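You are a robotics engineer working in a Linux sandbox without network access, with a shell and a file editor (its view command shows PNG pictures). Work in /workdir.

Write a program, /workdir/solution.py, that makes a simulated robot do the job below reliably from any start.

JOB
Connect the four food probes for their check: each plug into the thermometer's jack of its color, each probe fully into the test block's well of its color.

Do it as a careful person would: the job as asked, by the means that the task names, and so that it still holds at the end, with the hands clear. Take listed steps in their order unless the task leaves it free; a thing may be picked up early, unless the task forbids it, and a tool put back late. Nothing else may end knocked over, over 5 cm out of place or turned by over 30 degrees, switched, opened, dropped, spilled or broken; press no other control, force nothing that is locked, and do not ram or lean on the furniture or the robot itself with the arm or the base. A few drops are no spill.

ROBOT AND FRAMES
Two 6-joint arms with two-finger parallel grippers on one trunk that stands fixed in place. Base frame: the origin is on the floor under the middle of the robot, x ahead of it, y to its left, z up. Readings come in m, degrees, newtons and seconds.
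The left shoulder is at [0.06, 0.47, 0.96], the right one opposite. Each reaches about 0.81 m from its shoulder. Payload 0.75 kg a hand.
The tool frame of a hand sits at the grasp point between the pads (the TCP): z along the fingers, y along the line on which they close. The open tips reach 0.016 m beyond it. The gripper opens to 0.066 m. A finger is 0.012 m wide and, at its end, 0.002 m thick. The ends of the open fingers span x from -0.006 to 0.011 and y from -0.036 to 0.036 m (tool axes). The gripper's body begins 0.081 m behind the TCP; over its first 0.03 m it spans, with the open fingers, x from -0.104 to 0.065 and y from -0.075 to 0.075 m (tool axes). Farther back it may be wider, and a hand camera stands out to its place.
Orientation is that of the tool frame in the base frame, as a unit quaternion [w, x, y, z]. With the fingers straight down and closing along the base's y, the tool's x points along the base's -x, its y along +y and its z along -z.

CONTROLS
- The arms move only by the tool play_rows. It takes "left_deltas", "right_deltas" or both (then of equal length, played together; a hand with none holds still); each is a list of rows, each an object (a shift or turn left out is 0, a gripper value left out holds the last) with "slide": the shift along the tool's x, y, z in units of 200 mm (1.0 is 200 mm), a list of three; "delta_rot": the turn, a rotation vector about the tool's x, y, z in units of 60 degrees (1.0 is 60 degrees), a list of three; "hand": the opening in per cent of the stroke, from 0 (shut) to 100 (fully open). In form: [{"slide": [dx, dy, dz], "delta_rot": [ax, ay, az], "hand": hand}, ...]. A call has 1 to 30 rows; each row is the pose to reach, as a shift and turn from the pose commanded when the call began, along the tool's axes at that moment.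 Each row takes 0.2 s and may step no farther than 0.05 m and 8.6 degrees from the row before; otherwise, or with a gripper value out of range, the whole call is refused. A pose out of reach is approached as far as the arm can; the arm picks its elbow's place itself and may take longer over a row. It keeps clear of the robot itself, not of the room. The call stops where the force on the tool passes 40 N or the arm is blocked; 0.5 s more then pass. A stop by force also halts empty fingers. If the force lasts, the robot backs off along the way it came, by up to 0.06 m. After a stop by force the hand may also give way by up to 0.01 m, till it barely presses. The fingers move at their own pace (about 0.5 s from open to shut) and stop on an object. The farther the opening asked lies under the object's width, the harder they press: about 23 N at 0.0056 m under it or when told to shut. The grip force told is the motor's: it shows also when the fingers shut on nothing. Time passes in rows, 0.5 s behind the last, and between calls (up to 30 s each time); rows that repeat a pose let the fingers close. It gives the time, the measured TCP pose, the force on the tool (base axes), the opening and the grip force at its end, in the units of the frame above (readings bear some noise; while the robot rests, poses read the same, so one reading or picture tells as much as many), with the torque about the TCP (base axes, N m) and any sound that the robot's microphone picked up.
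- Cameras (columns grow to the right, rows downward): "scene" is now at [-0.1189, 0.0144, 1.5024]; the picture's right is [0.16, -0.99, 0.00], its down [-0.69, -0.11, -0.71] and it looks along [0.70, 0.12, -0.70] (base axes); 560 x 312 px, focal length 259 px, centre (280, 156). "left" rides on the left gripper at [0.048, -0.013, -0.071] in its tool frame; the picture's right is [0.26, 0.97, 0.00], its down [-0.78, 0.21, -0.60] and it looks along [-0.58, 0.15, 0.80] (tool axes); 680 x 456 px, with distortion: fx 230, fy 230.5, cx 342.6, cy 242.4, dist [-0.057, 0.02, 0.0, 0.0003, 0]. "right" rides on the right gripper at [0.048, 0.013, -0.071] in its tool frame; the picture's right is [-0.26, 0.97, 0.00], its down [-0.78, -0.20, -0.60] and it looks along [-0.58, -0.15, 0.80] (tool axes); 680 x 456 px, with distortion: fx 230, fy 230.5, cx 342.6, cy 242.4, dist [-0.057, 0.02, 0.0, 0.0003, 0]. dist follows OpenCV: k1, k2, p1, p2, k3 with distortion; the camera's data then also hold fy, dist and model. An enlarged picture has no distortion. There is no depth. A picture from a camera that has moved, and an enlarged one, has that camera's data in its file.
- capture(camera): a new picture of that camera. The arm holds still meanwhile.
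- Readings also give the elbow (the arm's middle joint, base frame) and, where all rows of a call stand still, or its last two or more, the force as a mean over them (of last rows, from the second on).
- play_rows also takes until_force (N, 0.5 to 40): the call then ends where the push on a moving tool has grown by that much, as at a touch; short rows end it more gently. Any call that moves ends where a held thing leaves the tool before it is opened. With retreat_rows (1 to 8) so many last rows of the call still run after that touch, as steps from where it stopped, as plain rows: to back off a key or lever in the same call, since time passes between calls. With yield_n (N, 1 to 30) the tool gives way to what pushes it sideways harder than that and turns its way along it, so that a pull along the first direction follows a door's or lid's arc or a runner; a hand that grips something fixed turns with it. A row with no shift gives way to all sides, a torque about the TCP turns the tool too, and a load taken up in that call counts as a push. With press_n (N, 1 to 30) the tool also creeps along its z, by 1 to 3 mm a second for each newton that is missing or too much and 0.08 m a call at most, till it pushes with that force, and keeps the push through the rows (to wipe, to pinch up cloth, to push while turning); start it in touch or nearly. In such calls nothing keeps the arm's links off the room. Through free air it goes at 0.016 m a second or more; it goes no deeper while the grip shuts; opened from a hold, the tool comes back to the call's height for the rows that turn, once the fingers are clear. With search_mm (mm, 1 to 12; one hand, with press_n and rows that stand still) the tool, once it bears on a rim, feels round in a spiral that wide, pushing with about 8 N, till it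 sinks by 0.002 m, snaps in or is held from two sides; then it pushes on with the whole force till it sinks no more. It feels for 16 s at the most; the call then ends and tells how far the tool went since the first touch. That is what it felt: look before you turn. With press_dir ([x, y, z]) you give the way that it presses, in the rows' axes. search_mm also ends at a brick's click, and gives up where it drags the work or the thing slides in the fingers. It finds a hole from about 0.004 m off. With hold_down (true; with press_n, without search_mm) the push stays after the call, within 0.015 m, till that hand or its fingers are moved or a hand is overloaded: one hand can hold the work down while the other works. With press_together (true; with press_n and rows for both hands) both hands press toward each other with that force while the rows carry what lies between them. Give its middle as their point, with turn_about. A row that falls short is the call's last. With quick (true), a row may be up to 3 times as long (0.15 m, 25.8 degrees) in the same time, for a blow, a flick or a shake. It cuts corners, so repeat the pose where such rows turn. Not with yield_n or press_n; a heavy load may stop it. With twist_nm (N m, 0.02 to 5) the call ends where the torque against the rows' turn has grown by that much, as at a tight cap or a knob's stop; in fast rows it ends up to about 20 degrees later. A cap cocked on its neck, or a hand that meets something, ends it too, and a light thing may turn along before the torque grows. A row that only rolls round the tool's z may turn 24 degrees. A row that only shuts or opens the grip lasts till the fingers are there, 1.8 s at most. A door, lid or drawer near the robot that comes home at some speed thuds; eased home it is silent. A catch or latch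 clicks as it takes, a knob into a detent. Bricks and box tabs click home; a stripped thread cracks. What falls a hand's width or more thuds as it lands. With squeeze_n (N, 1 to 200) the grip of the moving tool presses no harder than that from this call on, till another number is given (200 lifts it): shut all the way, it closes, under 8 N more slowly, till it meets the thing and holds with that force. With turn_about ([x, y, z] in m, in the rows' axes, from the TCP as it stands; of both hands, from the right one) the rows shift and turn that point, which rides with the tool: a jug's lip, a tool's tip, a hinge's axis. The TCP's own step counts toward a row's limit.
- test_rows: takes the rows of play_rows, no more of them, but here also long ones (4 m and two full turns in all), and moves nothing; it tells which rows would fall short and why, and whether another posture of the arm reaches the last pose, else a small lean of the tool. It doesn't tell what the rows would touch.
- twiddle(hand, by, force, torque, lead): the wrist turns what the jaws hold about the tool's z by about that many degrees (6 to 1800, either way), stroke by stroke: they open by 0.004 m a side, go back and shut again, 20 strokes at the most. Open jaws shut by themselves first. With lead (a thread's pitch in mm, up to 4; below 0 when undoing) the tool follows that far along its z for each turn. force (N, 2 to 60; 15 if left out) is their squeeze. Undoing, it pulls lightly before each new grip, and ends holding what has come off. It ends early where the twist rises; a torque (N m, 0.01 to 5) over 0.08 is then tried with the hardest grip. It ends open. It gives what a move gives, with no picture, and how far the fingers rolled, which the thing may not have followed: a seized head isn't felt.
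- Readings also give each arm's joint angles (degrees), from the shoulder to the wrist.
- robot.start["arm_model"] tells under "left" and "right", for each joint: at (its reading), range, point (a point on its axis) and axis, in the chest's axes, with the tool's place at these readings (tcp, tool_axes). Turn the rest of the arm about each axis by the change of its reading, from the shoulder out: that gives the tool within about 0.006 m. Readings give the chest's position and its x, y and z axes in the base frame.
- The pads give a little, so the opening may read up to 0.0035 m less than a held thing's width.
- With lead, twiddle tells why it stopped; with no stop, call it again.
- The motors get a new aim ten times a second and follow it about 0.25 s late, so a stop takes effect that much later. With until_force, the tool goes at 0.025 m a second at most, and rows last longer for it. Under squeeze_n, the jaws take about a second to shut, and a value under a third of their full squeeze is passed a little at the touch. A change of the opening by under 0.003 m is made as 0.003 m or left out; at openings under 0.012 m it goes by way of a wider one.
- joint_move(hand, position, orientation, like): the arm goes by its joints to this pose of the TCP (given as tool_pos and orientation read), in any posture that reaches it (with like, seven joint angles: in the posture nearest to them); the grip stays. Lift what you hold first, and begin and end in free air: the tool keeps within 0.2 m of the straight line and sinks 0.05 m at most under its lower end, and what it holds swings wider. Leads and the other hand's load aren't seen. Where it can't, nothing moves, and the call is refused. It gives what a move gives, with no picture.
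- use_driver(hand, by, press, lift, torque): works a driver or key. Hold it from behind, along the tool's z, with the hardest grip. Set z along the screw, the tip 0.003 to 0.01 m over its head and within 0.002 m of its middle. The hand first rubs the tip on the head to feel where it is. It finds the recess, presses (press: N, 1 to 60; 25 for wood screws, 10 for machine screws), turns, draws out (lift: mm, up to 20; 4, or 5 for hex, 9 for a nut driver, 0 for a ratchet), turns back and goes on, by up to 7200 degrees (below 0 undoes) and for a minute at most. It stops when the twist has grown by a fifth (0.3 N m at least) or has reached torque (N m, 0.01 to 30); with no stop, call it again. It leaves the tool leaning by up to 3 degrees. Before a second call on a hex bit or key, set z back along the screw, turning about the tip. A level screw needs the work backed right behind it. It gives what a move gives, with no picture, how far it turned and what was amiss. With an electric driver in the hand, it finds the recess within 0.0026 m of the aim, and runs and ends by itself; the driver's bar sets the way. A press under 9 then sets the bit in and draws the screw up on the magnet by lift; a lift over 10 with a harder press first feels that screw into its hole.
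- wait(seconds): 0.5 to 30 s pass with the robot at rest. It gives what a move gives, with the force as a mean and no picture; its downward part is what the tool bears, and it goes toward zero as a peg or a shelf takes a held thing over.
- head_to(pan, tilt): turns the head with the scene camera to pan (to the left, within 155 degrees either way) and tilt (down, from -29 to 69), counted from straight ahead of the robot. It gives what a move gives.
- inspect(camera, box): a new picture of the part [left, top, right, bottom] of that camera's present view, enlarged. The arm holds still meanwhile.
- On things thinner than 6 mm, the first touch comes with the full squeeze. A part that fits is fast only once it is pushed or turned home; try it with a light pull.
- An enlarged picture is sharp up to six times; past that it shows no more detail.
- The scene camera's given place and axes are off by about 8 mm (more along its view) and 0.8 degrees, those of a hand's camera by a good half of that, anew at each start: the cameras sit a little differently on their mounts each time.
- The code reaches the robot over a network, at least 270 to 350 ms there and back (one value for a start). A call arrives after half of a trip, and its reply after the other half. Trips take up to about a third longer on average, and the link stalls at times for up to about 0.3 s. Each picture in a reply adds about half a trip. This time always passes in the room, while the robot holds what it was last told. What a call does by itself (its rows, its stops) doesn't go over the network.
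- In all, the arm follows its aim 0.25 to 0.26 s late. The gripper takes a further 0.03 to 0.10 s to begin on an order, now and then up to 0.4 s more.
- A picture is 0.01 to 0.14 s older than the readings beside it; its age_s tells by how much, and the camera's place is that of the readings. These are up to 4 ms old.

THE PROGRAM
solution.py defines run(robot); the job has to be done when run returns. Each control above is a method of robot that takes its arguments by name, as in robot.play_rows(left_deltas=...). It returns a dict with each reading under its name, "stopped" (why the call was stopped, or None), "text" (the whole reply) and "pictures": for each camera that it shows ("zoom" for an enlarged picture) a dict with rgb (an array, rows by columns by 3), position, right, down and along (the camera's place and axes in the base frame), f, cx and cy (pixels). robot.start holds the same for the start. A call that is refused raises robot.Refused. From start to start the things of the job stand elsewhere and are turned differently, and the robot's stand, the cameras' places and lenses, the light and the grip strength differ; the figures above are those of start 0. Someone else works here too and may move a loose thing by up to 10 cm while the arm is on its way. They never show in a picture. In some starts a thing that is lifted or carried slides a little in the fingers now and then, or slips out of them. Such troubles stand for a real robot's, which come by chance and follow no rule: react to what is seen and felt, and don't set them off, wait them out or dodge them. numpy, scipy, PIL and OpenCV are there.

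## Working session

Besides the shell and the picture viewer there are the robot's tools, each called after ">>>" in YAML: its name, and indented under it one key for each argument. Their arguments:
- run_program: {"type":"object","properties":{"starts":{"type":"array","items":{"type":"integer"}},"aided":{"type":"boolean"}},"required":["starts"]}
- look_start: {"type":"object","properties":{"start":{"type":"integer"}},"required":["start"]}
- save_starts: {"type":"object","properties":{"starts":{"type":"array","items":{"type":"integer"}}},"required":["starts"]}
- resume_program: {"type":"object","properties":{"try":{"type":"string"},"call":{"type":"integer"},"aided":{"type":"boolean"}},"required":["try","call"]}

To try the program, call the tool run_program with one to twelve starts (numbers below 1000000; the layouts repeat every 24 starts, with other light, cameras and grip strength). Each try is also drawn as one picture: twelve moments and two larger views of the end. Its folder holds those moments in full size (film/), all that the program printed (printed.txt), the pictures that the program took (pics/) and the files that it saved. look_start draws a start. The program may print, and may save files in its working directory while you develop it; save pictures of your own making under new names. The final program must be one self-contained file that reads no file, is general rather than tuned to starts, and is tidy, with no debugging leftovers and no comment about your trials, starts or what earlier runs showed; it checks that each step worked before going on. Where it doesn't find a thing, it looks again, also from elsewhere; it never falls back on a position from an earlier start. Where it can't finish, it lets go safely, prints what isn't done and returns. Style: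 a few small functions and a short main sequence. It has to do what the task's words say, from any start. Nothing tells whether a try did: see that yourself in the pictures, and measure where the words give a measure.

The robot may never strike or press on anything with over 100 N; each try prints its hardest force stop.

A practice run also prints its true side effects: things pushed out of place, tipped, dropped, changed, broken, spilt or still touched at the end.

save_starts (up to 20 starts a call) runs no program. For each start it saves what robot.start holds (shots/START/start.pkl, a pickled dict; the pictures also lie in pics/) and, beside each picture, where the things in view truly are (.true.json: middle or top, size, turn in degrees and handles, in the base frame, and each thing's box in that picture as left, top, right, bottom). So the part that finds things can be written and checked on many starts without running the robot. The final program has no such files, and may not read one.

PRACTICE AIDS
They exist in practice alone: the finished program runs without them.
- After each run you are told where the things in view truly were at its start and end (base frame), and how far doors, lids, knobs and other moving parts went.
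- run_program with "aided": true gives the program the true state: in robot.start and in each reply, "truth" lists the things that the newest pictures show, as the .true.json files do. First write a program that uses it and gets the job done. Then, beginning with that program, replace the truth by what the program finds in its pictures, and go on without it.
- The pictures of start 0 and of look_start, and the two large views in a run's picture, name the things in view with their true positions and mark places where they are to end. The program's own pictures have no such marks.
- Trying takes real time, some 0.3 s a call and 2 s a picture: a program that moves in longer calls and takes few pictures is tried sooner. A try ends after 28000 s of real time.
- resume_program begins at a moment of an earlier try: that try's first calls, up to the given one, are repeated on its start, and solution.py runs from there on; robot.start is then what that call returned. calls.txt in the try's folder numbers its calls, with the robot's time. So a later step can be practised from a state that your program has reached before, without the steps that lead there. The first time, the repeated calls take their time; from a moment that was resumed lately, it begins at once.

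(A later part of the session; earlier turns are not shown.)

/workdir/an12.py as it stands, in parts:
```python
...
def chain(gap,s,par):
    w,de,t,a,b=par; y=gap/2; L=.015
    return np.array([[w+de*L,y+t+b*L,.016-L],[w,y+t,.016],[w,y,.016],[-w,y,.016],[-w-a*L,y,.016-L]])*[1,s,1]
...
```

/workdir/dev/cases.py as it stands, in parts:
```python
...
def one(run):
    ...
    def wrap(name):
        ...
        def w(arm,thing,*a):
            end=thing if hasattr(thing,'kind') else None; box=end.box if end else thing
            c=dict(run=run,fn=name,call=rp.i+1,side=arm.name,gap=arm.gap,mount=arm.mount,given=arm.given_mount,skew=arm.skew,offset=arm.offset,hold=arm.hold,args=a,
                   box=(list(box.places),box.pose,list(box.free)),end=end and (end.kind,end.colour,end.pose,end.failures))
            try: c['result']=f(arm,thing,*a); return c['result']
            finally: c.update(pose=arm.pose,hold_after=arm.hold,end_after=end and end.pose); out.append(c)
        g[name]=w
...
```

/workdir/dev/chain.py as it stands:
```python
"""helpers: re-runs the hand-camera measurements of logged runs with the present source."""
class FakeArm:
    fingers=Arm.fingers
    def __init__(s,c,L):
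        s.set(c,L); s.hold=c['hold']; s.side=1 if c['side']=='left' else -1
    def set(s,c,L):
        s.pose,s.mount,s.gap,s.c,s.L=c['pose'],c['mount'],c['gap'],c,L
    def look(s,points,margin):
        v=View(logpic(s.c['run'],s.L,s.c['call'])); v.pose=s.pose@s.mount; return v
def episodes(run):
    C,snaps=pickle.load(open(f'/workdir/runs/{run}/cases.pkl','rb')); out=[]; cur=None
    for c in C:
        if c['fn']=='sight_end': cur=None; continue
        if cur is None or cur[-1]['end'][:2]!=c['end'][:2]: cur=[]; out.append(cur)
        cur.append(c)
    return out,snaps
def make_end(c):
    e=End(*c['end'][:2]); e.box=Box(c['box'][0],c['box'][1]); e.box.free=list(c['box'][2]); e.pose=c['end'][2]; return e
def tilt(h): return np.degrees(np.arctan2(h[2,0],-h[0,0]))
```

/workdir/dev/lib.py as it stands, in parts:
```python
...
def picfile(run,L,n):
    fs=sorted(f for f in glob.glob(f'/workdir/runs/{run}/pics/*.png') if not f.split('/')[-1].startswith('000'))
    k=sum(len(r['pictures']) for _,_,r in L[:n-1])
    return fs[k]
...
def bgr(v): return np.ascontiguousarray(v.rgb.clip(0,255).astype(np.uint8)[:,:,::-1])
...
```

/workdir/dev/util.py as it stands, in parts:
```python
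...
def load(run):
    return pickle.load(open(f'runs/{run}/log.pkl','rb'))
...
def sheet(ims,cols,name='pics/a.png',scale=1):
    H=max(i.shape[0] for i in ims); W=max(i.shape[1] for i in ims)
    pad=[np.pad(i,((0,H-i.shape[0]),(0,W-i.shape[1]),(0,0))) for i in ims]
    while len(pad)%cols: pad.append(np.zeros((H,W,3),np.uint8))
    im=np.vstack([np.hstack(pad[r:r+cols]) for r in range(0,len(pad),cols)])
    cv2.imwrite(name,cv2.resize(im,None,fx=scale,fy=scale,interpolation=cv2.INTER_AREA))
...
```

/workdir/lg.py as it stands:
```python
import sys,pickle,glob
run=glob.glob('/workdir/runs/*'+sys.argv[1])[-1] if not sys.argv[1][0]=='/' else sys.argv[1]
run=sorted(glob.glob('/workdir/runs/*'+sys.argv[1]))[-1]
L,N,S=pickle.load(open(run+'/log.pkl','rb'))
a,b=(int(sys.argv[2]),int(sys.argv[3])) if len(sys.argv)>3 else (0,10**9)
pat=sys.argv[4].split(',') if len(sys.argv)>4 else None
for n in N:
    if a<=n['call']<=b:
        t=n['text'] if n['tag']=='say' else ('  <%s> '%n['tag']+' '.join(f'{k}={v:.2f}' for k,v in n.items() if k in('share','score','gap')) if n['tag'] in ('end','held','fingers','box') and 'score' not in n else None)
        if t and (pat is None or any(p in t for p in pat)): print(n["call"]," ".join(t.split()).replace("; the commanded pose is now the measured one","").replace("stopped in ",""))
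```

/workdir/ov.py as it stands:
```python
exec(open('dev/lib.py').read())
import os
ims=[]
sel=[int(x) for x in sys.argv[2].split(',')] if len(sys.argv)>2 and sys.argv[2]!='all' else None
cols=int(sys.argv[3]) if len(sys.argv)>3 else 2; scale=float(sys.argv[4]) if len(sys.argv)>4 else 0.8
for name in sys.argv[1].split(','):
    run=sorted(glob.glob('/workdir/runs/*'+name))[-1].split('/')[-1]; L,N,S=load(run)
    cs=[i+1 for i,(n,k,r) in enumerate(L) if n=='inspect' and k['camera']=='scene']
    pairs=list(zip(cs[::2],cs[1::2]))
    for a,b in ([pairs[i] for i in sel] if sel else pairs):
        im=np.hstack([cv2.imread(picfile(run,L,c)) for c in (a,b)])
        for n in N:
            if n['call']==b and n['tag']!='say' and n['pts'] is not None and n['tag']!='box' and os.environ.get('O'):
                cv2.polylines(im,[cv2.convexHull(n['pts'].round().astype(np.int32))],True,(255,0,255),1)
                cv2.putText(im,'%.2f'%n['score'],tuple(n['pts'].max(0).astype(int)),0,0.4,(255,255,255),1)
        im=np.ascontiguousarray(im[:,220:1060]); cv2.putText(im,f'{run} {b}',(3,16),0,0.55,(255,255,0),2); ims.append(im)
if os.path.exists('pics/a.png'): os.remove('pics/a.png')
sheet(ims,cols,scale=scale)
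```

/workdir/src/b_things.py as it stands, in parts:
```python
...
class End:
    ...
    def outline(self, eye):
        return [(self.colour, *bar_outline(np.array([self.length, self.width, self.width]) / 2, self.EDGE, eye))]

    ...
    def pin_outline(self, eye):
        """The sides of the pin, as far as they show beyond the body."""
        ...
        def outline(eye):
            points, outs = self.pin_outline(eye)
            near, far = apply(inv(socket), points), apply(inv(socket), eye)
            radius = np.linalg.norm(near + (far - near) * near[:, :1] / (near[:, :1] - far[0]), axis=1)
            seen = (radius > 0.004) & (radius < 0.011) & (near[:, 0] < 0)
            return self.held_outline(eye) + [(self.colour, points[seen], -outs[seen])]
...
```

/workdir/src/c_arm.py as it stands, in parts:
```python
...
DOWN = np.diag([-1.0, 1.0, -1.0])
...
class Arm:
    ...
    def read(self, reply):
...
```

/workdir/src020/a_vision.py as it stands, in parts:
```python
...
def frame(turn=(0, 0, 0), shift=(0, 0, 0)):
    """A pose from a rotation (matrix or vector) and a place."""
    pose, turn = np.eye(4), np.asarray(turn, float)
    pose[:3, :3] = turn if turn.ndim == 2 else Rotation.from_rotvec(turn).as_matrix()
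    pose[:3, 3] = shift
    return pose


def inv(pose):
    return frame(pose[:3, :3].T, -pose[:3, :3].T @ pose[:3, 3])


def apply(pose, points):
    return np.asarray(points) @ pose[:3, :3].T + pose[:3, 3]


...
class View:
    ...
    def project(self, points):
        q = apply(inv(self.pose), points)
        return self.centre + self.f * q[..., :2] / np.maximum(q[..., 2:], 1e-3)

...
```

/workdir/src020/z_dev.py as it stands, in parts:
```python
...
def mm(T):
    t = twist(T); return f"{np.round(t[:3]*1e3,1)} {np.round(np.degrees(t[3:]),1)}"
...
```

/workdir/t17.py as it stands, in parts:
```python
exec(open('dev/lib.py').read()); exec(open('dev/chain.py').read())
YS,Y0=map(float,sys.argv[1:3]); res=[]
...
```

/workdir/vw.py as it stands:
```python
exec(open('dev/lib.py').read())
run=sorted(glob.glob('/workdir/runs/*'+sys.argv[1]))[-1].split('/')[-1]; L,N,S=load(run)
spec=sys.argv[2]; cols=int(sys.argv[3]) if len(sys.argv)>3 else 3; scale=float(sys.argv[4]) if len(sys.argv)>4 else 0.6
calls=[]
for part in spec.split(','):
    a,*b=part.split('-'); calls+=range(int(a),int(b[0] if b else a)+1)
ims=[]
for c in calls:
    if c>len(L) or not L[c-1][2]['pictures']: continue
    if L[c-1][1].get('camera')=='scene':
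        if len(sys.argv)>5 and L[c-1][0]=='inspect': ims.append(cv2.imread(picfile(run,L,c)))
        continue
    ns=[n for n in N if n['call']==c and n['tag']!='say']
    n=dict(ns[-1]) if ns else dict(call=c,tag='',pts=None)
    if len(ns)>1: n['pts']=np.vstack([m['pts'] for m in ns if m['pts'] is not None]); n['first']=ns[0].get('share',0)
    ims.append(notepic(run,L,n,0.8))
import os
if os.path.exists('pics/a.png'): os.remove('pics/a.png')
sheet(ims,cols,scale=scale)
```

```bash
cd /workdir && python3 lg.py 021_start50 0 900 plan,TROUBLE,searched,gap | cut -c1-130 | grep -v "<held" | awk '{printf "%s; ", $0} /TROUBLE/{print ""}' | sed 's/\[0. 0. 0.\]//g' | cut -c1-420; python3 ov.py 021_start50 1,8,-1 2 0.75
```

```text
46 searched blue plug [ 3.9 -3.3 0. ] ; 46 plan blue plug left 12 5  [-5. 0. 0.] at [-150.8 178.5 -23.5] [ 0. 0. 93.]; 55 gap 0.0118; 86 TROUBLE blue plug forced regrip; 
91 plan blue plug right 18 6   at [-20.1 -54. 0. ] ; 101 gap 0.012; 121 plan green plug left 12 0   at [-143.3 250.5 -23.5] [ 0. 0. 99.]; 130 gap 0.0118; 162 TROUBLE green plug forced regrip; 
167 plan green plug left 12 0   at [-19.9 -18. 0. ] ; 172 gap 0.012; 185 plan yellow plug left 12 0   at [-178.2 100.4 -23.5] [ 0. 0. 81.1]; 195 gap 0.0118; 216 TROUBLE yellow plug forced regrip; 
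221 plan yellow plug left 12 0   at [-20.4 18. 0. ] ; 226 gap 0.012; 246 searched red plug [-509.9 1.3 0. ] [ 0. 0. 174.]; 246 plan red plug right 27 57  [25. 0. 0.] at [ -89.1 -385.8 -23.5] [ -0. -0. -96.]; 255 gap 0.0129; 261 gap 0.0129; 264 gap 0.0129; 268 TROUBLE red plug the fingers did not get it alone; 
279 searched red plug [-512.9 -1.8 0. ] [ 0. 0. 177.]; 279 plan red plug right 36 54  [20. 0. 0.] at [ -86.3 -387.9 -23.5] [ -0. -0. -92.9]; 288 gap 0.0129; 293 gap 0.0129; 296 gap 0.0129; 300 TROUBLE red plug the fingers did not get it alone; 
311 searched red plug [-510.9 24.5 0. ] [ -0. -0. -177.]; 311 plan red plug right 36 55  [20. 0. 0.] at [ -85.2 -386.5 -23.5] [ 0. 0. -83.9]; 320 gap 0.0129; 325 gap 0.0129; 328 gap 0.0129; 332 TROUBLE red plug the fingers did not get it alone; 
343 searched red plug [-512.8 -5.4 0. ] [ -0. -0. -171.]; 343 plan red plug right 27 55  [25. 0. 0.] at [ -81.8 -387.8 -23.5] [ 0. 0. -80.9]; 352 gap 0.0129; 358 gap 0.0129; 361 gap 0.0129; 365 TROUBLE red plug the fingers did not get it alone; 
376 searched red plug [-512. -7.2 0. ] [ -0. -0. -171.]; 376 plan red plug right 36 55  [20. 0. 0.] at [ -80. -386.9 -23.5] [ 0. 0. -81.]; 385 gap 0.0129; 390 gap 0.0129; 393 gap 0.0129; 397 TROUBLE red plug the fingers did not get it alone; 
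408 searched red plug [-511.4 -10.9 0. ] [ -0. -0. -168.]; 408 plan red plug right 36 51  [20. 0. 0.] at [ -77.6 -386.3 -23.5] [ 0. 0. -78.]; 420 gap 0.0129; 425 gap 0.0129; 428 gap 0.0129; 432 TROUBLE red plug the fingers did not get it alone; 
466 plan green probe right 12 0   at [-65. -13.1 -23. ] [ 0. 0. -51.4]; 475 gap 0.0129; 535 TROUBLE green probe forced regrip; 
540 plan green probe right 12 0   at [-59. 54. 0.] ; 545 gap 0.0129; 557 TROUBLE green probe it did not snap home; 
592 searched red probe [-485.9 83.3 0. ] [ 0. 0. 168.]; 592 plan red probe right 36 71   at [-89. 406.6 -23. ] [ 0. 0. 89.6]; 604 TROUBLE red probe something lies in the fingers' way; 
612 searched red probe [-481.2 72.9 0. ] [ 0. 0. 168.]; 612 plan red probe right 36 24   at [-98.2 399.9 -23. ] [ 0. 0. 89.6]; 623 TROUBLE red probe something lies in the fingers' way; 
634 searched blue probe [-2.9 -4.3 0. ] [ 0. 0. -3.]; 634 plan blue probe right 12 0   at [-128.5 -69.8 -23. ] [ 0. 0. -57.4]; 644 gap 0.0129; 676 TROUBLE blue probe forced regrip; 
681 plan blue probe right 12 0   at [-55.6 -18. 0. ] ; 686 gap 0.0129; 704 plan yellow probe right 12 0   at [-186.2 -90.5 -23. ] [ 0. 0. -87.3]; 713 gap 0.0129; 751 TROUBLE yellow probe forced regrip; 
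756 plan yellow probe right 12 0   at [-52.2 -54. 0. ] ; 761 gap 0.0129; 778 plan green probe right 12 0   at [-79.9 36.6 -23. ] [ 0. 0. 11.8]; 788 gap 0.0129; 825 searched red probe [-476.4 86.5 0. ] [ 0. 0. 174.]; 825 plan red probe right 36 77   at [-85.3 398.2 -23. ] [ 0. 0. 95.9]; 835 TROUBLE red probe it is not where it was; 
843 searched red probe [-478.4 87.7 0. ] [ 0. 0. 174.]; 843 plan red probe right 36 97   at [-84.8 400.1 -23. ] [ 0. 0. 95.9]; 853 TROUBLE red probe it is not where it was; 
861 searched red probe [-477.2 86.8 0. ] [ 0. 0. 174.]; 861 plan red probe right 36 91   at [-85.3 399. -23. ] [ 0. 0. 95.9]; 871 TROUBLE red probe it is not where it was; 
879 searched red probe [-477.6 87.4 0. ] [ 0. 0. 174.]; 879 plan red probe right 36 106   at [-84.6 399.4 -23. ] [ 0. 0. 95.9]; 887 TROUBLE red probe it is not where it was; 
```

View /workdir/pics/a.png

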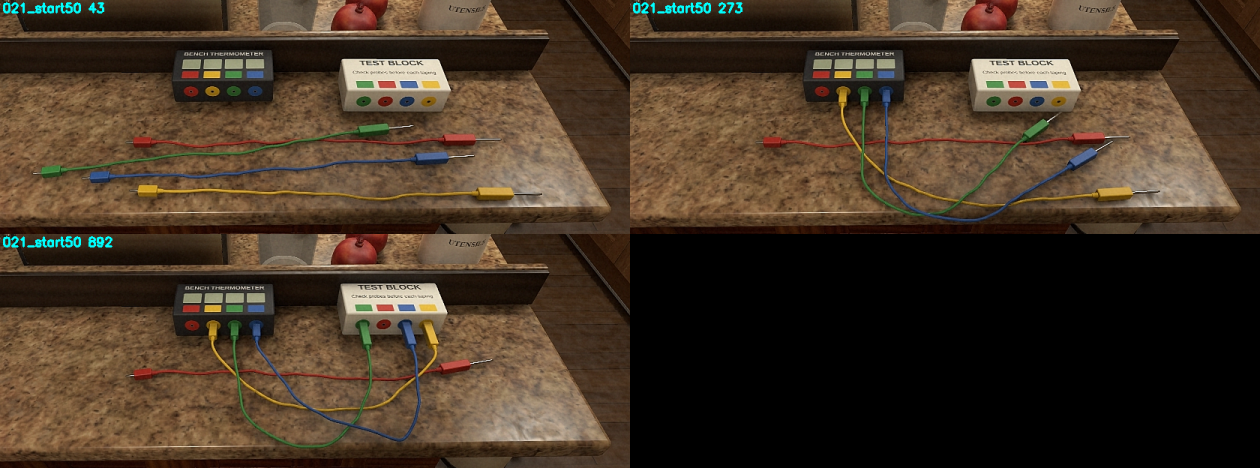

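```bash
cd /workdir && python3 lg.py 021_start50 476 560 | grep -v "^[0-9]* <\|miss" | cut -c1-110 | awk '/push/{n++; if(n%3) next} {print}'; python3 ov.py 021_start64 0,3,6,9,13,-1 2 0.75
```

```text
477 hold [-0.3 -1.4 -2.1] [-0.2 -3.9 0.3] foreign 0.0
477 tips 1.5 -3.2
480 hold [0. 0.1 0.1] [-0.2 0. -0.3] foreign 0.0
480 tips 1.5 -3.3
482 pin [-16.9 2.6 19.7] [ 0.9 -0.6 0.4] slip [-0.4 0.2 0.5] [0.1 0.2 0.2] 0.92 0.77
484 pin [-6.7 1.4 4.8] [ 0.1 -0.9 0.2] slip [ 0.7 -0.3 -1. ] [-0.1 -0.8 0.2] 0.92 0.67
488 push [3.4 1.2 0.6] [-8.9 -2.6 1.5] 0.157
489 pin [3.2 1.3 0.3] [ 0.3 -0.6 -0.2] slip [0. 0.1 0.1] [ 0.1 0. -0.1] 0.9 0.65
490 ease [3.5 1.4 0.8] [0.1 1.7 1.3]
493 pin [-5.3 0.5 4.5] [-0.1 -1.4 0.1] slip [ 0.7 -0.3 -1.1] [-0.1 -1.3 0.3] 0.92 0.66
495 pin [-8.6 0.4 5.1] [-0.1 0. -0. ] slip [-0.6 0.2 0.6] [-0.1 -0. -0. ] 0.93 0.68
499 push [2.8 1.2 0.6] [-6.3 -0.9 3.8] 0.15
501 pin [2.6 1.7 1.6] [ 0.4 0. -0.9] slip [-0.6 0.2 0.6] [ 0.3 -0.3 -0.3] 0.88 0.66
502 ease [3. 1.8 0.9] [-0.1 1. 2.9]
505 pin [-7.2 1.5 4.5] [ 0.2 -0.3 0. ] slip [ 0. -0. -0.2] [ 0.1 -0.3 -0.1] 0.92 0.67
508 push [1.7 1.6 0.9] [-6. -1.8 2.4] 0.151
510 pin [2.2 1.4 1.5] [ 0.5 -0.2 -0.4] slip [-0. -0. -0.1] [ 0.1 -0.3 0.1] 0.89 0.67
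511 ease [2. 3. 1.] [0.9 2. 2.4]
514 pin [-7.2 1.7 5.3] [ 0.3 0.7 -0.3] slip [-0.3 0.2 0.6] [ 0.2 0.6 -0.3] 0.93 0.69
517 push [ 0.5 2. -0.4] [-5.9 -2.5 -1. ] 0.148
520 pin [ 1.5 1.6 -1.5] [ 0.5 1.1 -0.9] slip [ 0.2 -0.1 -0.3] [ 0.1 -0. -0.1] 0.88 0.67
521 ease [ 0.1 4.3 -0.4] [2.9 3.2 0.9]
524 pin [-7.1 0.9 5.6] [-0. -0.5 0.2] slip [ 0.2 -0.1 -0.4] [-0.1 -0.7 0.3] 0.93 0.67
526 push [1.6 0.1 0.2] [-2.1 -1.7 -0.7] 0.15
529 pin [8.1 0.8 2.3] [ 0.4 -0.1 0.6] slip [-0.4 0.2 0.8] [0.2 0.9 0.1] 0.86 0.68
530 push [ 9.1 -0.3 0.4] [-5.6 -3.6 2.3] 0.144
532 ease [10.1 0.7 -0.6] [-0.9 1.1 4.9]
535 TROUBLE green probe forced regrip
540 rest probe 0.0008
540 plan green probe right 12 0 [0. 0. 0.] [0. 0. 0.] at [-59. 54. 0.] [0. 0. 0.]
542 box [-0.2 -0.1 -0.3] [-0.1 0. -0.1] offset [-5. 9. 0.] skew [0. 0. 0.] [-1.7 -0. 2.1] 0.75
544 settle [-0.3 0.1 0.3] [0.2 0.1 0.1] [0.6 1. 1.2]
545 gap 0.0129
546 thrust 15
547 push [ 0.3 0.2 -0.4] [-13.57 -5.09 -0.49] 0.166
547 thrust 20
548 thrust 25
549 thrust 30
550 push [ 0.8 0.4 -0.2] [-13.97 -4.59 2.61] 0.165
550 thrust 35
552 ease [18.3 -5. 4.4] [ 0.33 -1.49 -3.59]
554 settle [-0.5 -0.8 -2.9] [-0.3 -0.2 -0.1] [1.1 1.6 1.7]
557 TROUBLE green probe it did not snap homeTraceback (most recent call last):
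  File "/workdir/ov.py", line 11, in <module>
    im=np.hstack([cv2.imread(picfile(run,L,c)) for c in (a,b)])
    return _nx.concatenate(arrs, 1, dtype=dtype, casting=casting)
           ~~~~~~~~~~~~~~~^^^^^^^^^^^^^^^^^^^^^^^^^^^^^^^^^^^^^^^
ValueError: all the input array dimensions except for the concatenation axis must match exactly, but along dimension 0, the array at index 0 has size 455 and the array at index 1 has size 312
```

View /workdir/pics/a.png

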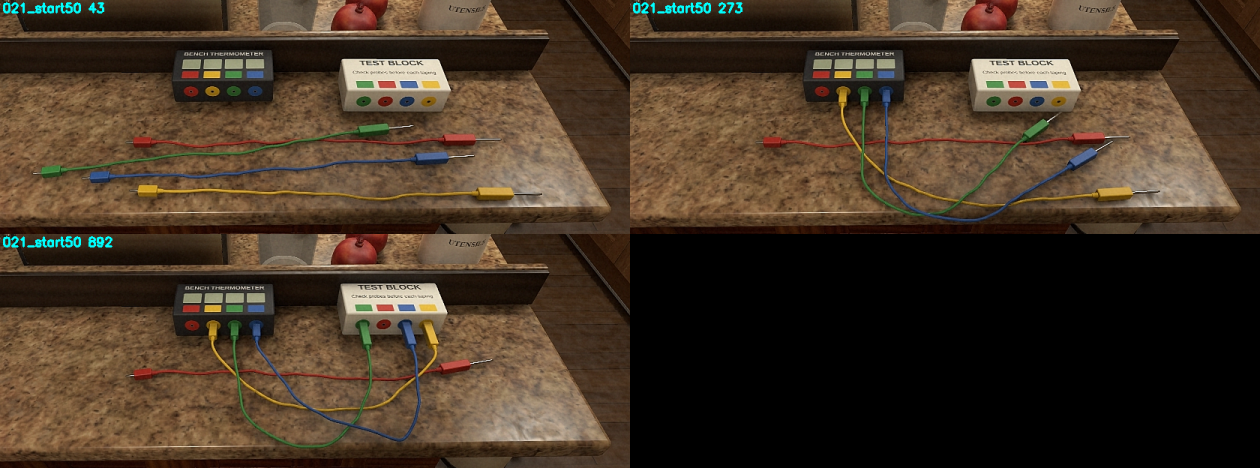

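```bash
cd /workdir && python3 - <<'EOF'
s=open('dev/lib.py').read()
s=s.replace("if not f.split('/')[-1].startswith('000'))","if not f.split('/')[-1].startswith('000')); fs.sort(key=lambda f:int(f.split('/')[-1].split('_')[0]))")
open('dev/lib.py','w').write(s)
EOF
python3 lg.py 021_start64 0 1100 plan,TROUBLE,searched,gap,tips | cut -c1-130 | grep -v "<held" | awk '{printf "%s; ", $0} /TROUBLE/{print ""}' | sed 's/\[0. 0. 0.\]//g' | cut -c1-420; python3 ov.py 021_start64 0,3,6,9,13,-1 2 0.75
```

```text
33 TROUBLE blue plug row 2 (right hand): the arm was blocked (hand on something outside); 
66 searched blue plug [-3.3 -3.9 0. ] ; 66 plan blue plug right 33 21   at [-128.9 91. -23.5] [ 0. 0. 101.8]; 76 gap 0.0118; 78 tips -7.9 1.7; 81 tips -0.4 -2.3; 90 TROUBLE blue plug it or its socket is lost from sight; 
95 plan green plug left 0 132  [-30. 0. 0.] at [-46.4 121.6 -23.5] [ 0. 0. 86.8]; 106 gap 0.0121; 108 tips -5.5 -5.1; 115 TROUBLE green plug the left hand can't reach the socket with this hold; 
120 plan green plug right 33 21   at [-101.6 48.8 -23.5] [ 0. 0. 17.8]; 132 gap 0.0; 135 TROUBLE green plug the fingers missed it; 
140 plan yellow plug right 24 32  [20. 0. 0.] at [-170.6 -304.3 -23.5] [ 0. 0. -78.2]; 149 gap 0.013; 153 gap 0.013; 158 gap 0.0127; 160 tips -20.7 11.6; 166 TROUBLE yellow plug it does not sit well in the fingers; 
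171 plan yellow plug left 18 26  [-20. 0. 0.] at [-109.9 217.1 -23.5] [ 0. 0. 86.8]; 181 gap 0.0118; 183 tips -6.1 1.8; 186 tips -1.9 0.7; 205 TROUBLE yellow plug forced regrip; 
213 searched red plug [ 0.2 -4.8 0. ] ; 213 plan red plug left 6 46  [-25. 0. 0.] at [-92.5 100.6 -23.5] [ 0. 0. 92.9]; 222 gap 0.0121; 224 tips -7.1 -2.4; 227 tips -5.2 -3.8; 326 TROUBLE red plug its pin does not find the hole; 
337 searched red plug [-231.4 -399.6 0. ] [ 0. 0. 60.]; 337 plan red plug right 33 41  [20. 0. 0.] at [-119.2 -362.4 -23.5] [ 0. 0. 81.1]; 345 TROUBLE red plug it is not where it was; 
353 searched blue plug [ 1.3 -4.2 0. ] [0. 0. 3.]; 353 plan blue plug right 21 9   at [-49.4 -15.9 -23.5] [ 0. 0. 18.1]; 365 gap 0.0118; 367 tips -3.9 -3.0; 370 tips 1.4 -6.4; 443 TROUBLE blue plug forced regrip; 
451 searched blue plug [-12.9 1.9 0. ] [ -0. -0. -171.]; 451 plan blue plug right 18 12  [5. 0. 0.] at [-21.1 -42. -23.5] [0. 0. 9.4]; 460 gap 0.0118; 462 tips 0.5 -6.2; 465 tips 0.4 -6.2; 488 plan green plug right 33 21   at [-125.8 84.9 -23.5] [ 0. 0. 54.4]; 500 gap 0.0164; 506 gap 0.0; 509 TROUBLE green plug the fingers missed it; 
514 plan green plug right 33 21   at [-120.8 83.8 -23.5] [ 0. 0. 48.4]; 525 gap 0.0; 528 TROUBLE green plug the fingers missed it; 
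533 plan yellow plug left 36 29  [-5. 0. 0.] at [-21.5 18. 0. ] ; 541 gap 0.0121; 562 searched red plug [4.7 4.7 0. ] ; 562 plan red plug left 15 13  [-10. 0. 0.] at [-55.8 93.2 -23.5] [ 0. 0. 23.9]; 571 gap 0.0121; 573 tips -10.7 -1.0; 576 tips -7.7 -5.3; 632 TROUBLE red plug it can't be lined up with its socket; 
643 searched red plug [224. -98.8 0. ] [ 0. 0. -51.]; 643 plan red plug right 21 24  [15. 0. 0.] at [ -89.5 -371.5 -23.5] [ 0. 0. -87.8]; 652 gap 0.013; 658 gap 0.013; 662 gap 0.0127; 664 tips -17.4 9.1; 669 TROUBLE red plug it does not sit well in the fingers; 
674 plan green plug right 21 9   at [-59.4 63.1 -23.5] [0. 0. 5.2]; 683 gap 0.0118; 685 tips -5.1 5.0; 693 TROUBLE green plug it does not sit well in the fingers; 
698 plan green plug right 18 6   at [-74.7 66.1 -23.5] [0. 0. 8.1]; 707 gap 0.0118; 709 tips -9.6 3.0; 715 TROUBLE green plug another lead is caught on it; 
726 searched red plug [146.1 174.2 0. ] [ 0. 0. 33.]; 726 plan red plug right 21 24  [15. 0. 0.] at [-109.8 -355.1 -23.5] [ 0. 0. -81.9]; 735 gap 0.0; 738 TROUBLE red plug the fingers missed it; 
749 searched red plug [-112.3 8.9 0. ] [ -0. -0. -165.]; 749 plan red plug right 15 23  [20. 0. 0.] at [-160.4 -47.3 -23.5] [ 0. 0. 86.1]; 757 TROUBLE red plug it is not where it was; 
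787 plan green probe right 12 0   at [-77.4 -48.2 -23. ] [ -0. -0. -96.3]; 795 TROUBLE green probe it is not where it was; 
800 plan green probe right 12 0   at [-77.4 -48.2 -23. ] [ -0. -0. -96.3]; 809 gap 0.013; 811 tips 1.0 1.8; 814 tips 9.7 -5.0; 831 TROUBLE green probe forced regrip; 
842 searched red probe [-4.2 -3.6 0. ] [0. 0. 3.]; 842 plan red probe right 12 0   at [-129.4 -30.8 -23. ] [ 0. 0. -72.3]; 851 gap 0.013; 853 tips -15.6 -2.4; 856 tips -13.2 -5.4; 873 TROUBLE red probe forced regrip; 
878 plan red probe right 12 0   at [-54.3 18. 0. ] ; 883 gap 0.013; 906 TROUBLE blue probe it is not in sight; 
916 TROUBLE blue probe it is not in sight; 
920 plan yellow probe right 12 0   at [-163.5 20.3 -23. ] [ 0. 0. -51.3]; 929 gap 0.013; 931 tips -9.2 -2.9; 934 tips -8.0 -4.7; 950 TROUBLE yellow probe forced regrip; 
955 plan yellow probe right 12 0   at [-51.8 -54. 0. ] ; 960 gap 0.013; 981 plan green probe right 12 0   at [-50.5 54. 0. ] ; 989 gap 0.013; 1012 TROUBLE blue probe it is not in sight; 
1022 TROUBLE blue probe it is not in sight; 
1032 TROUBLE blue probe it is not in sight; 
1042 TROUBLE blue probe it is not in sight; 
```

View /workdir/pics/a.png

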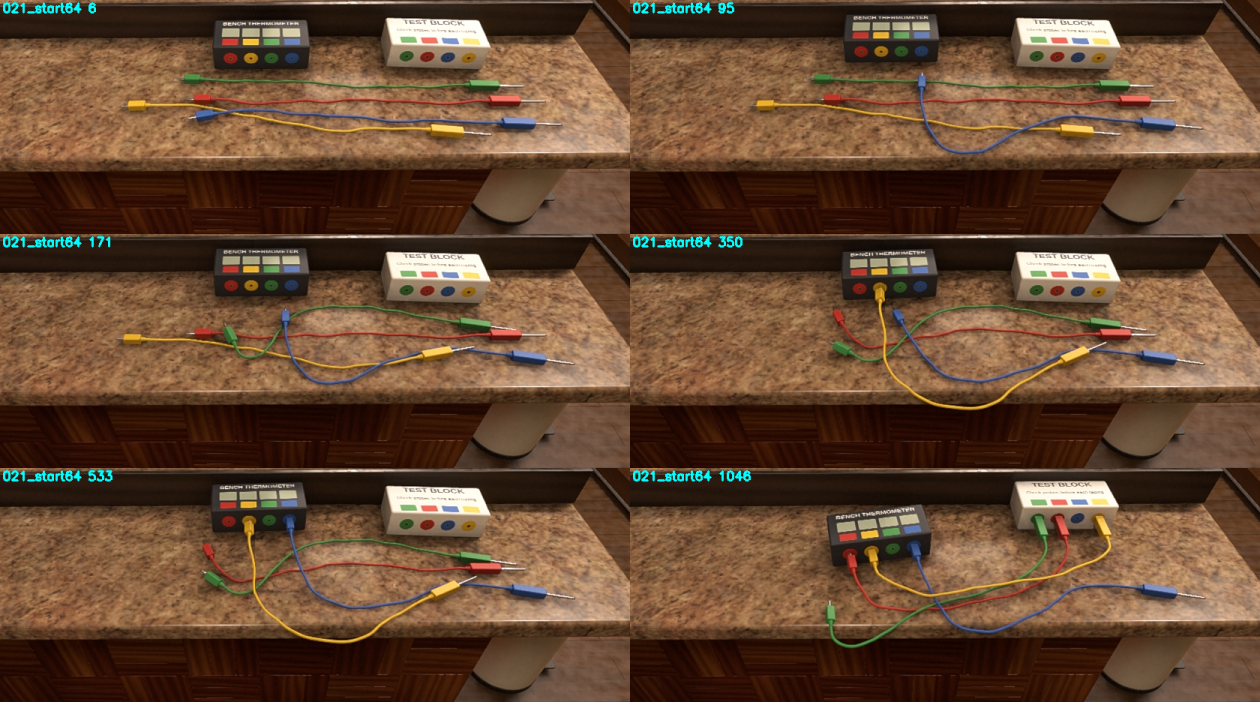

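```bash
cd /workdir && python3 lg.py 021_start64 10 90 box,end,settle,gap,hold,pin,STOP,TROUBLE,ease| grep -v "<" | cut -c1-120; python3 lg.py 021_start64 121 135 | cut -c1-120;  python3 lg.py 021_start64 227 326 pin,STOP,ease | cut -c1-100
```

```text
10 box [ 0.7 10.1 7.5] [-1.7 -1.7 2.7] offset [-0. -7. -5.] skew [0. 0. 0.] [-0.2 1. 3.5] 0.32
11 settle [ -4.6 -0. -11.2] [-0.3 -0.5 0.3] [-4. -4.2 0.3]
12 settle [-1.3 1.9 -0.5] [-0.1 -0.4 -0.3] [-3.5 -4.9 -0.4]
30 STOP row 2 (right hand): the arm was blocked (hand on something outside) 0.0 [-0.6 -0.2 0.3]
33 TROUBLE blue plug row 2 (right hand): the arm was blocked (hand on something outside)
40 box [-0.1 -0.2 0. ] [ 0. -0.3 0.1] offset [ 0. -7. -5.] skew [0. 0. 0.] [-0.2 1.3 3.7] 0.57
41 settle [-0.3 1.5 -0.1] [ 0.2 0.3 -0.1] [-3.8 -5.4 -1.6]
54 ease [-64. 58.4 -11.9] [ 4. 5.5 -0.3]
68 box [ 2.9 -1.7 1.3] [ 0.5 -1. -0.5] offset [-1. -5. -4.] skew [0. 0. 0.] [-0.2 2.3 3.1] 0.93
71 end [-1. 4.9 -4.8] [0.2 3.9 0.1]
73 end [ 5.8 1.7 -3.3] [-1.1 3.9 -0.1]
74 settle [-0.4 -5.8 -3. ] [ 0.5 -0.2 0.1] [5.4 5.3 4.6]
75 settle [-1.4 0.6 -0.1] [ 0.1 -0.1 -0.2] [3.3 4.3 1.3]
76 gap 0.0118
78 hold [ 8.7 -2.1 -3.2] [-0.2 0.4 0.6] foreign 0.0
81 hold [-7.4 2. 3.9] [ 0.2 3.5 -0.3] foreign 0.02
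83 pin [-18.1 -0.5 4.3] [ 0. 0. -0.3] slip [-0.2 -0.2 -0.1] [ 0.1 -0.5 -0.2] 0.39 0.23
85 pin [-6.7 0.8 2.7] [ 0. -0.3 -0.6] slip [-0.1 -0. 0.1] [ 0.1 -0.3 -0.1] 0.43 0.16
87 settle [-2.2 -0.5 -0.8] [-0.1 -0.4 0.1] [2.6 4.9 0.7]
90 TROUBLE blue plug it or its socket is lost from sight
122 <box> share=0.99
122 box [-0.3 -0.2 0.2] [ 0.1 0. -0.2] offset [-1. -6. -4.] skew [0. 0. 0.] [-0.2 2.3 2.9] 0.85
125 <end> share=0.69
125 end [-2.7 0.9 4.2] [ 8.1 -6. 0.8]
125 crowd [-0.001 -0.008 -0.005] [0.06, 0.07, 0.06]
127 <end> share=0.58
127 end [-5.6 2.1 5.9] [11.1 -3.4 3.4]
127 crowd [-0.001 -0.008 -0.005] [0.06, 0.09, 0.07]
128 settle [2.4 0.2 5.8] [0.2 0.2 0.3] [3.2 7.4 0.1]
129 settle [ 2.6 -0.7 4.7] [ 0.4 0.4 -0.1] [ 2.1 4.7 -2. ]
130 settle [-1.2 -0.2 -2.3] [-0.2 -0.2 -0.1] [ 2.8 7. -0.4]
131 settle [-1.1 -0. -2.6] [-0.2 -0.1 -0. ] [ 1.6 2.6 -1. ]
132 gap 0.0
135 TROUBLE green plug the fingers missed it
229 pin [-18.4 1.9 24.7] [-15.9 -0.3 0.4] slip [-1.4 -0.2 1.2] [-0.1 0.1 0.6] 0.98 0.42
231 pin [-8. -0.1 6.3] [-15.1 -0.9 0.9] slip [-1.1 -0.4 -0.2] [-0. -1. 0.6] 0.9 0.44
239 pin [ 0.4 -2. 0.9] [-15.2 -0.7 0.6] slip [-0.6 -0.2 0.7] [-0.1 -0.2 0. ] 0.87 0.43
240 ease [ 4.7 -1.3 -4.5] [ 9.6 -7.8 2.7]
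243 pin [-7.3 2. 6.2] [-15.1 -1. 0.5] slip [ 0.7 0.2 -1. ] [-0.1 -0.8 0.2] 0.89 0.48
245 pin [-6.4 0. 6.3] [-15.1 -0.5 0.2] slip [ 0.1 0.1 -0.4] [-0.1 -0.5 0. ] 0.9 0.51
254 pin [ 1.6 -2.3 -2.5] [-15.3 -0. -0.2] slip [ 0.4 0.2 -1. ] [-0.1 -0.2 -0. ] 0.86 0.46
255 ease [ 5.3 -0.1 -4.3] [12.1 -8.9 3.8]
258 pin [-6.4 0.4 6.5] [-15.2 -0.6 -0.1] slip [-0.2 -0.1 0.2] [-0.1 -0.4 0.1] 0.89 0.48
265 pin [ 1.6 -0.1 -0.5] [-15.1 0. 0.1] slip [ 0. 0. -0.] [-0.1 -0.2 0.1] 0.88 0.5
266 ease [ 2.4 -0.7 -6.9] [ 9.5 -9.7 3.4]
269 pin [-7.2 2.3 8.2] [-15.1 -0.5 0.3] slip [-0.6 -0.2 1.1] [-0.1 -0.6 0.2] 0.89 0.54
271 pin [-7.7 2.3 6.3] [-15. -0.7 0. ] slip [ 0.2 0.1 -0.4] [-0. -0.7 -0.1] 0.88 0.56
279 pin [ 0.6 -2. 0.7] [-14.9 -0.2 -0.2] slip [-0.7 -0.3 1.4] [-0. -0.2 -0.1] 0.86 0.48
280 ease [ 5. -0.7 -4.5] [ 15. -12.5 6.8]
283 pin [-7.2 1. 7.7] [-15. -0.6 0.4] slip [-0.4 -0. 0.5] [-0.1 -0.7 0.1] 0.89 0.56
291 pin [ 1.4 -2.9 -3.6] [-15. -0.6 -0.2] slip [ 0.8 0.3 -1.7] [ 0. -0.6 0.1] 0.81 0.51
292 ease [ 3.8 0.3 -5.1] [ 15.4 -12.8 7.3]
295 pin [-6.4 0.1 6. ] [-14.8 -0.5 0.2] slip [ 0.1 0.2 -0.7] [ 0.1 -0.4 0.1] 0.88 0.57
301 pin [ 1.2 -1.7 0.9] [-14.9 0. 0. ] slip [-0.5 -0.3 1.2] [-0.1 -0.1 -0. ] 0.84 0.52
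302 ease [ 2.3 1.5 -10.6] [ 8.9 -9.8 1. ]
305 pin [-6.5 1.2 6.6] [-15.1 -0.5 0.3] slip [-0.1 0.1 0. ] [ 0. -0.5 0.2] 0.86 0.61
307 pin [-7.3 1.2 6.9] [-15. -0.3 0. ] slip [-0.2 -0.1 0.5] [ 0. -0.5 0.1] 0.87 0.56
319 pin [ 5.4 -0.5 -6.4] [-14.4 0.2 0.5] slip [-0.1 0. 0. ] [ 0.2 -0.2 0.2] 0.81 0.52
320 ease [ 5.4 -0.9 -4.9] [10.1 -8.6 9.3]
326 TROUBLE red plug its pin does not find the hole
```

```bash
cd /workdir && python3 lg.py 021_start64 12 56 | grep -v "<" | cut -c1-100 | awk 'NR%2==0 || !/push/'; python3 lg.py 021_start64 231 266 push,miss | cut -c1-100; python3 - <<'EOF'
import pickle,numpy as np
L,N,S=pickle.load(open('runs/021_start64/log.pkl','rb'))
for i in (42,46,50,51,52,53,54): r=L[i-1][2]; print(i,r['right_tool_pos'],r['right_joint angles'],r['right_elbow'],[l for l in r['text'].split('\n') if 'reach' in l or 'stop' in l])
for i in (230,232,236,238,240): r=L[i-1][2]; print(i,r['left_tool_pos'],r['left_joint angles'],[l for l in r['text'].split('\n') if 'reach' in l or 'stop' in l])
EOF
```

```text
12 settle [-1.3 1.9 -0.5] [-0.1 -0.4 -0.3] [-3.5 -4.9 -0.4]
14 push [ 4.4 -0.3 -0.3] [0.9 1.3 0.7] 0.054
16 push [ 5.4 4.5 -1.2] [-1.5 1.2 -0.4] 0.051
18 push [13.5 -1.8 0.2] [-2.6 4.2 1.1] 0.05
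20 push [16.2 3.8 -1.3] [-5.5 0.7 0.3] 0.045
22 push [23.8 1.9 -0.3] [-2.8 1. 0. ] 0.041
24 push [23.9 4.1 -1.3] [-6.5 0.5 -0.6] 0.04
26 push [23.9 4.4 -1.7] [-8.3 5.4 2.5] 0.039
28 push [23.9 4.2 -1.4] [-15. 1. -0.2] 0.039
30 STOP row 2 (right hand): the arm was blocked (hand on something outside) 0.0 [-0.6 -0.2 0.3]
33 TROUBLE blue plug row 2 (right hand): the arm was blocked (hand on something outside)
38 rest plug -inf
40 box [-0.1 -0.2 0. ] [ 0. -0.3 0.1] offset [ 0. -7. -5.] skew [0. 0. 0.] [-0.2 1.3 3.7] 0.57
41 settle [-0.3 1.5 -0.1] [ 0.2 0.3 -0.1] [-3.8 -5.4 -1.6]
44 push [ 5.9 2.8 -0.9] [-1.3 1.1 -1.4] 0.041
46 push [ 6.1 4.1 -1.2] [-3.6 2.5 0.7] 0.04
48 push [ 6.2 4. -0.7] [-6.2 6.3 2.1] 0.04
50 push [ 6.1 5. -0.6] [-11. 5.5 0.7] 0.04
52 push [ 6.5 4.7 -1.2] [-17.7 3.4 0.1] 0.039
54 ease [-64. 58.4 -11.9] [ 4. 5.5 -0.3]
231 miss [ 0. -0.9 -0.1]
233 push [ 1.9 -0.8 0.4] [-0.1 0.5 -1.5] 0.035
234 push [ 1.7 -2.5 -0.2] [-1.1 0.7 -0.9] 0.034
235 push [ 1.8 -2.6 -0.3] [ 1.4 -3. 1.7] 0.034
236 push [ 1.8 -2.6 -0.3] [-5.5 1.8 -0.7] 0.034
237 push [ 1.9 -2.6 -0.3] [-1. -4.7 4.3] 0.034
238 push [ 1.9 -2.5 -0.3] [-10.7 1.4 -0.7] 0.033
243 miss [0. 1.3 0.3]
245 miss [ 0. -0.7 0.9]
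247 push [ 1.7 -0.4 -0.6] [0.7 0.8 0.8] 0.03
248 push [ 1.7 -0.9 -0.6] [-1.3 0.3 -0.2] 0.029
249 push [ 1.8 -1.6 -1.4] [-0.6 -2.5 2. ] 0.029
250 push [ 1.8 -1.5 -1.3] [-4.6 -0.4 0.1] 0.029
251 push [ 1.9 -1.4 -1.2] [-6.9 -0.5 -0.1] 0.029
252 push [ 2.1 -1.7 -1.5] [-6. -3.8 3.6] 0.029
253 push [ 2.1 -1.5 -1.5] [-10.3 -1.6 0.7] 0.028
258 miss [ 0. -0.3 1. ]
260 push [ 1.4 0.2 -0.5] [-0.3 1.1 -1.9] 0.028
261 push [ 1.5 0. -0.3] [-2.7 3. -1.2] 0.027
262 push [ 1.7 -0.1 -0.2] [-2.2 -0.8 2.2] 0.026
263 push [ 1.7 -0.1 -0.3] [-7.2 0.9 0.4] 0.026
264 push [ 1.8 -0.1 -0.2] [-10.4 1.4 -0.9] 0.026
42 [0.5155, -0.0057, 0.9654] [50.9, 39.6, 0.0, 57.0, -23.7, 49.7, 35.1] [0.209, -0.286, 1.1528] ['stops so far: 1']
46 [0.5216, -0.0016, 0.9642] [50.5, 41.5, 0.0, 53.7, -22.0, 50.7, 32.7] [0.215, -0.282, 1.1451] ['stops so far: 1']
50 [0.5216, -0.0007, 0.9648] [50.5, 41.6, 0.0, 53.5, -22.0, 50.7, 33.0] [0.215, -0.282, 1.1451] ['stops so far: 1']
51 [0.5217, -0.001, 0.9645] [50.5, 41.6, 0.0, 53.5, -21.8, 50.8, 32.8] [0.215, -0.282, 1.1451] ['stops so far: 1']
52 [0.522, -0.001, 0.9642] [50.5, 41.6, 0.0, 53.5, -21.9, 50.8, 32.8] [0.215, -0.282, 1.1451] ['stops so far: 1']
53 [0.5214, -0.0001, 0.9634] [50.5, 41.7, 0.0, 53.5, -21.7, 50.6, 32.8] [0.215, -0.282, 1.1442] ['stops so far: 1']
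54 [0.4515, 0.0527, 0.9535] [58.1, 41.7, 0.0, 54.5, -21.2, 51.4, 34.2] [0.189, -0.263, 1.1442] ['stops so far: 1']
230 [0.4948, 0.045, 0.9577] [44.4, 39.4, 0.0, 52.4, 0.0, 67.2, 45.3] ['stops so far: 1']
232 [0.5022, 0.0458, 0.9517] [43.8, 40.8, 0.0, 51.1, 0.1, 67.1, 44.7] ['stops so far: 1']
236 [0.504, 0.0432, 0.9514] [43.7, 41.9, 0.0, 49.2, 0.5, 68.0, 44.3] ['stops so far: 1']
238 [0.5041, 0.0433, 0.9514] [43.7, 42.0, 0.0, 49.0, 0.6, 68.2, 44.3] ['stops so far: 1']
240 [0.5069, 0.0445, 0.9472] [43.5, 42.1, 0.0, 49.7, 0.3, 67.2, 44.4] ['stops so far: 1']
```

```bash
cd /workdir && python3 - <<'EOF'
import pickle,numpy as np
L,N,S=pickle.load(open('runs/021_start64/log.pkl','rb'))
for i in (52,53,54):
    r=L[i-1][2]; print(i,[(np.round(np.array(x['slide'])*200).tolist(),np.round(np.array(x['delta_rot'])*60,1).tolist()) for x in L[i-1][1]['right_deltas']][-1],len(L[i-1][1]['right_deltas']),r['stopped'],[l[:200] for l in r['text'].split('\n') if not l.startswith(('left_','right_','left j','right j','chest','head'))])
for n in N:
    if n['tag']=='box' and 'score' in n and abs(n['pose'][1,3])<0.15: print(n['call'],np.round(n['pose'][:2,3]*1e3).astype(int).tolist(),round(np.degrees(np.arctan2(n['pose'][1,0],n['pose'][0,0]))),end='; ')
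EOF
python3 vw.py 021_start64 227,231,258,265,301,319 3 0.6
```

```text
52 ([-3.0, -9.0, 2.0], [0.6, -0.2, 0.5]) 2 None ['time_s: 79.7', 'stops so far: 1']
53 ([-3.0, -10.0, 2.0], [0.6, -0.1, 0.5]) 2 None ['time_s: 81.5', 'stops so far: 1']
54 ([36.0, 90.0, -27.0], [-5.6, 1.4, -4.8]) 11 None ['time_s: 84.6', 'stops so far: 1']
6 [517, -9] 0; 38 [536, -9] 0; 63 [536, -9] 0; 95 [536, -9] 0; 120 [536, -9] 0; 140 [536, -9] 0; 171 [536, -9] 0; 210 [536, -9] 0; 331 [530, -7] 3; 350 [530, -7] 3; 448 [533, -5] 3; 488 [533, -5] 3; 514 [533, -5] 3; 533 [533, -5] 3; 559 [536, -2] 0; 637 [457, 8] 10; 674 [457, 8] 10; 698 [456, 8] 10; 720 [456, 8] 10; 743 [456, 8] 10; 762 [456, 8] 10; 787 [456, 8] 10; 800 [456, 8] 10; 836 [456, 7] 10; 878 [456, 7] 10; 900 [456, 7] 10; 910 [456, 8] 10; 920 [456, 8] 10; 955 [456, 7] 10; 981 [456, 7] 10; 1006 [456, 7] 10; 1016 [456, 7] 10; 1026 [456, 7] 10; 1036 [456, 7] 10; 1046 [456, 8] 10; 
```

View /workdir/pics/a.png

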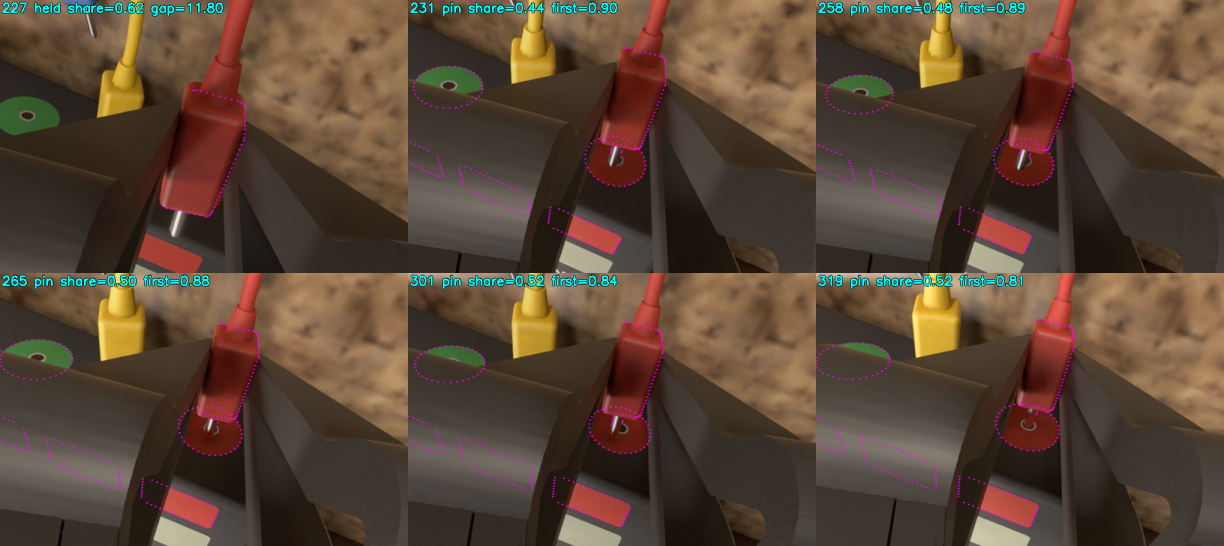

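```bash
cd /workdir && python3 dev/cases.py 021 && cat > t20.py <<'EOF'
exec(open('dev/lib.py').read()); exec(open('dev/chain.py').read())
run=sys.argv[1]; L,N,S=load(run); C,_=pickle.load(open(f'runs/{run}/cases.pkl','rb')); ims=[]
for call in map(int,sys.argv[2].split(',')):
    c=[c for c in C if c['call']==call][0]; a=FakeArm(c,L); v=a.look(0,0); e=make_end(c); held=c['pose']@c['hold_after']
    eye=(inv(held)@v.pose)[:3,3]
    pts=np.vstack([e.outline(eye)[0][1],e.pin_outline(eye)[0]]); px=v.project(apply(held,pts))
    lo=(px.min(0)-25).clip(0).astype(int); hi=(px.max(0)+40).astype(int); k=520/(hi[1]-lo[1])
    im=cv2.resize(np.ascontiguousarray((255*(bgr(v)/255)**.7).astype(np.uint8)[lo[1]:hi[1],lo[0]:hi[0]]),None,fx=k,fy=k,interpolation=cv2.INTER_CUBIC)
    for u in (px-lo+.5)*k-.5: cv2.circle(im,(int(u[0]*16),int(u[1]*16)),16,(255,255,0),-1,cv2.LINE_AA,4)
    cv2.putText(im,str(call),(3,20),0,.7,(255,255,255),2); ims.append(im); print(call,mm(frame(DOWN)@c['hold_after']),c['gap'])
sheet(ims,4)
EOF
python3 t20.py 021_start64 224,227,229,258
```

```text
021_start64 ended AssertionError((83, 'inspect', 'play_rows'))Traceback (most recent call last):
  File "/workdir/t20.py", line 4, in <module>
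    c=[c for c in C if c['call']==call][0]; a=FakeArm(c,L); v=a.look(0,0); e=make_end(c); held=c['pose']@c['hold_after']
      ~~~~~~~~~~~~~~~~~~~~~~~~~~~~~~~~~^^^
IndexError: list index out of range
```

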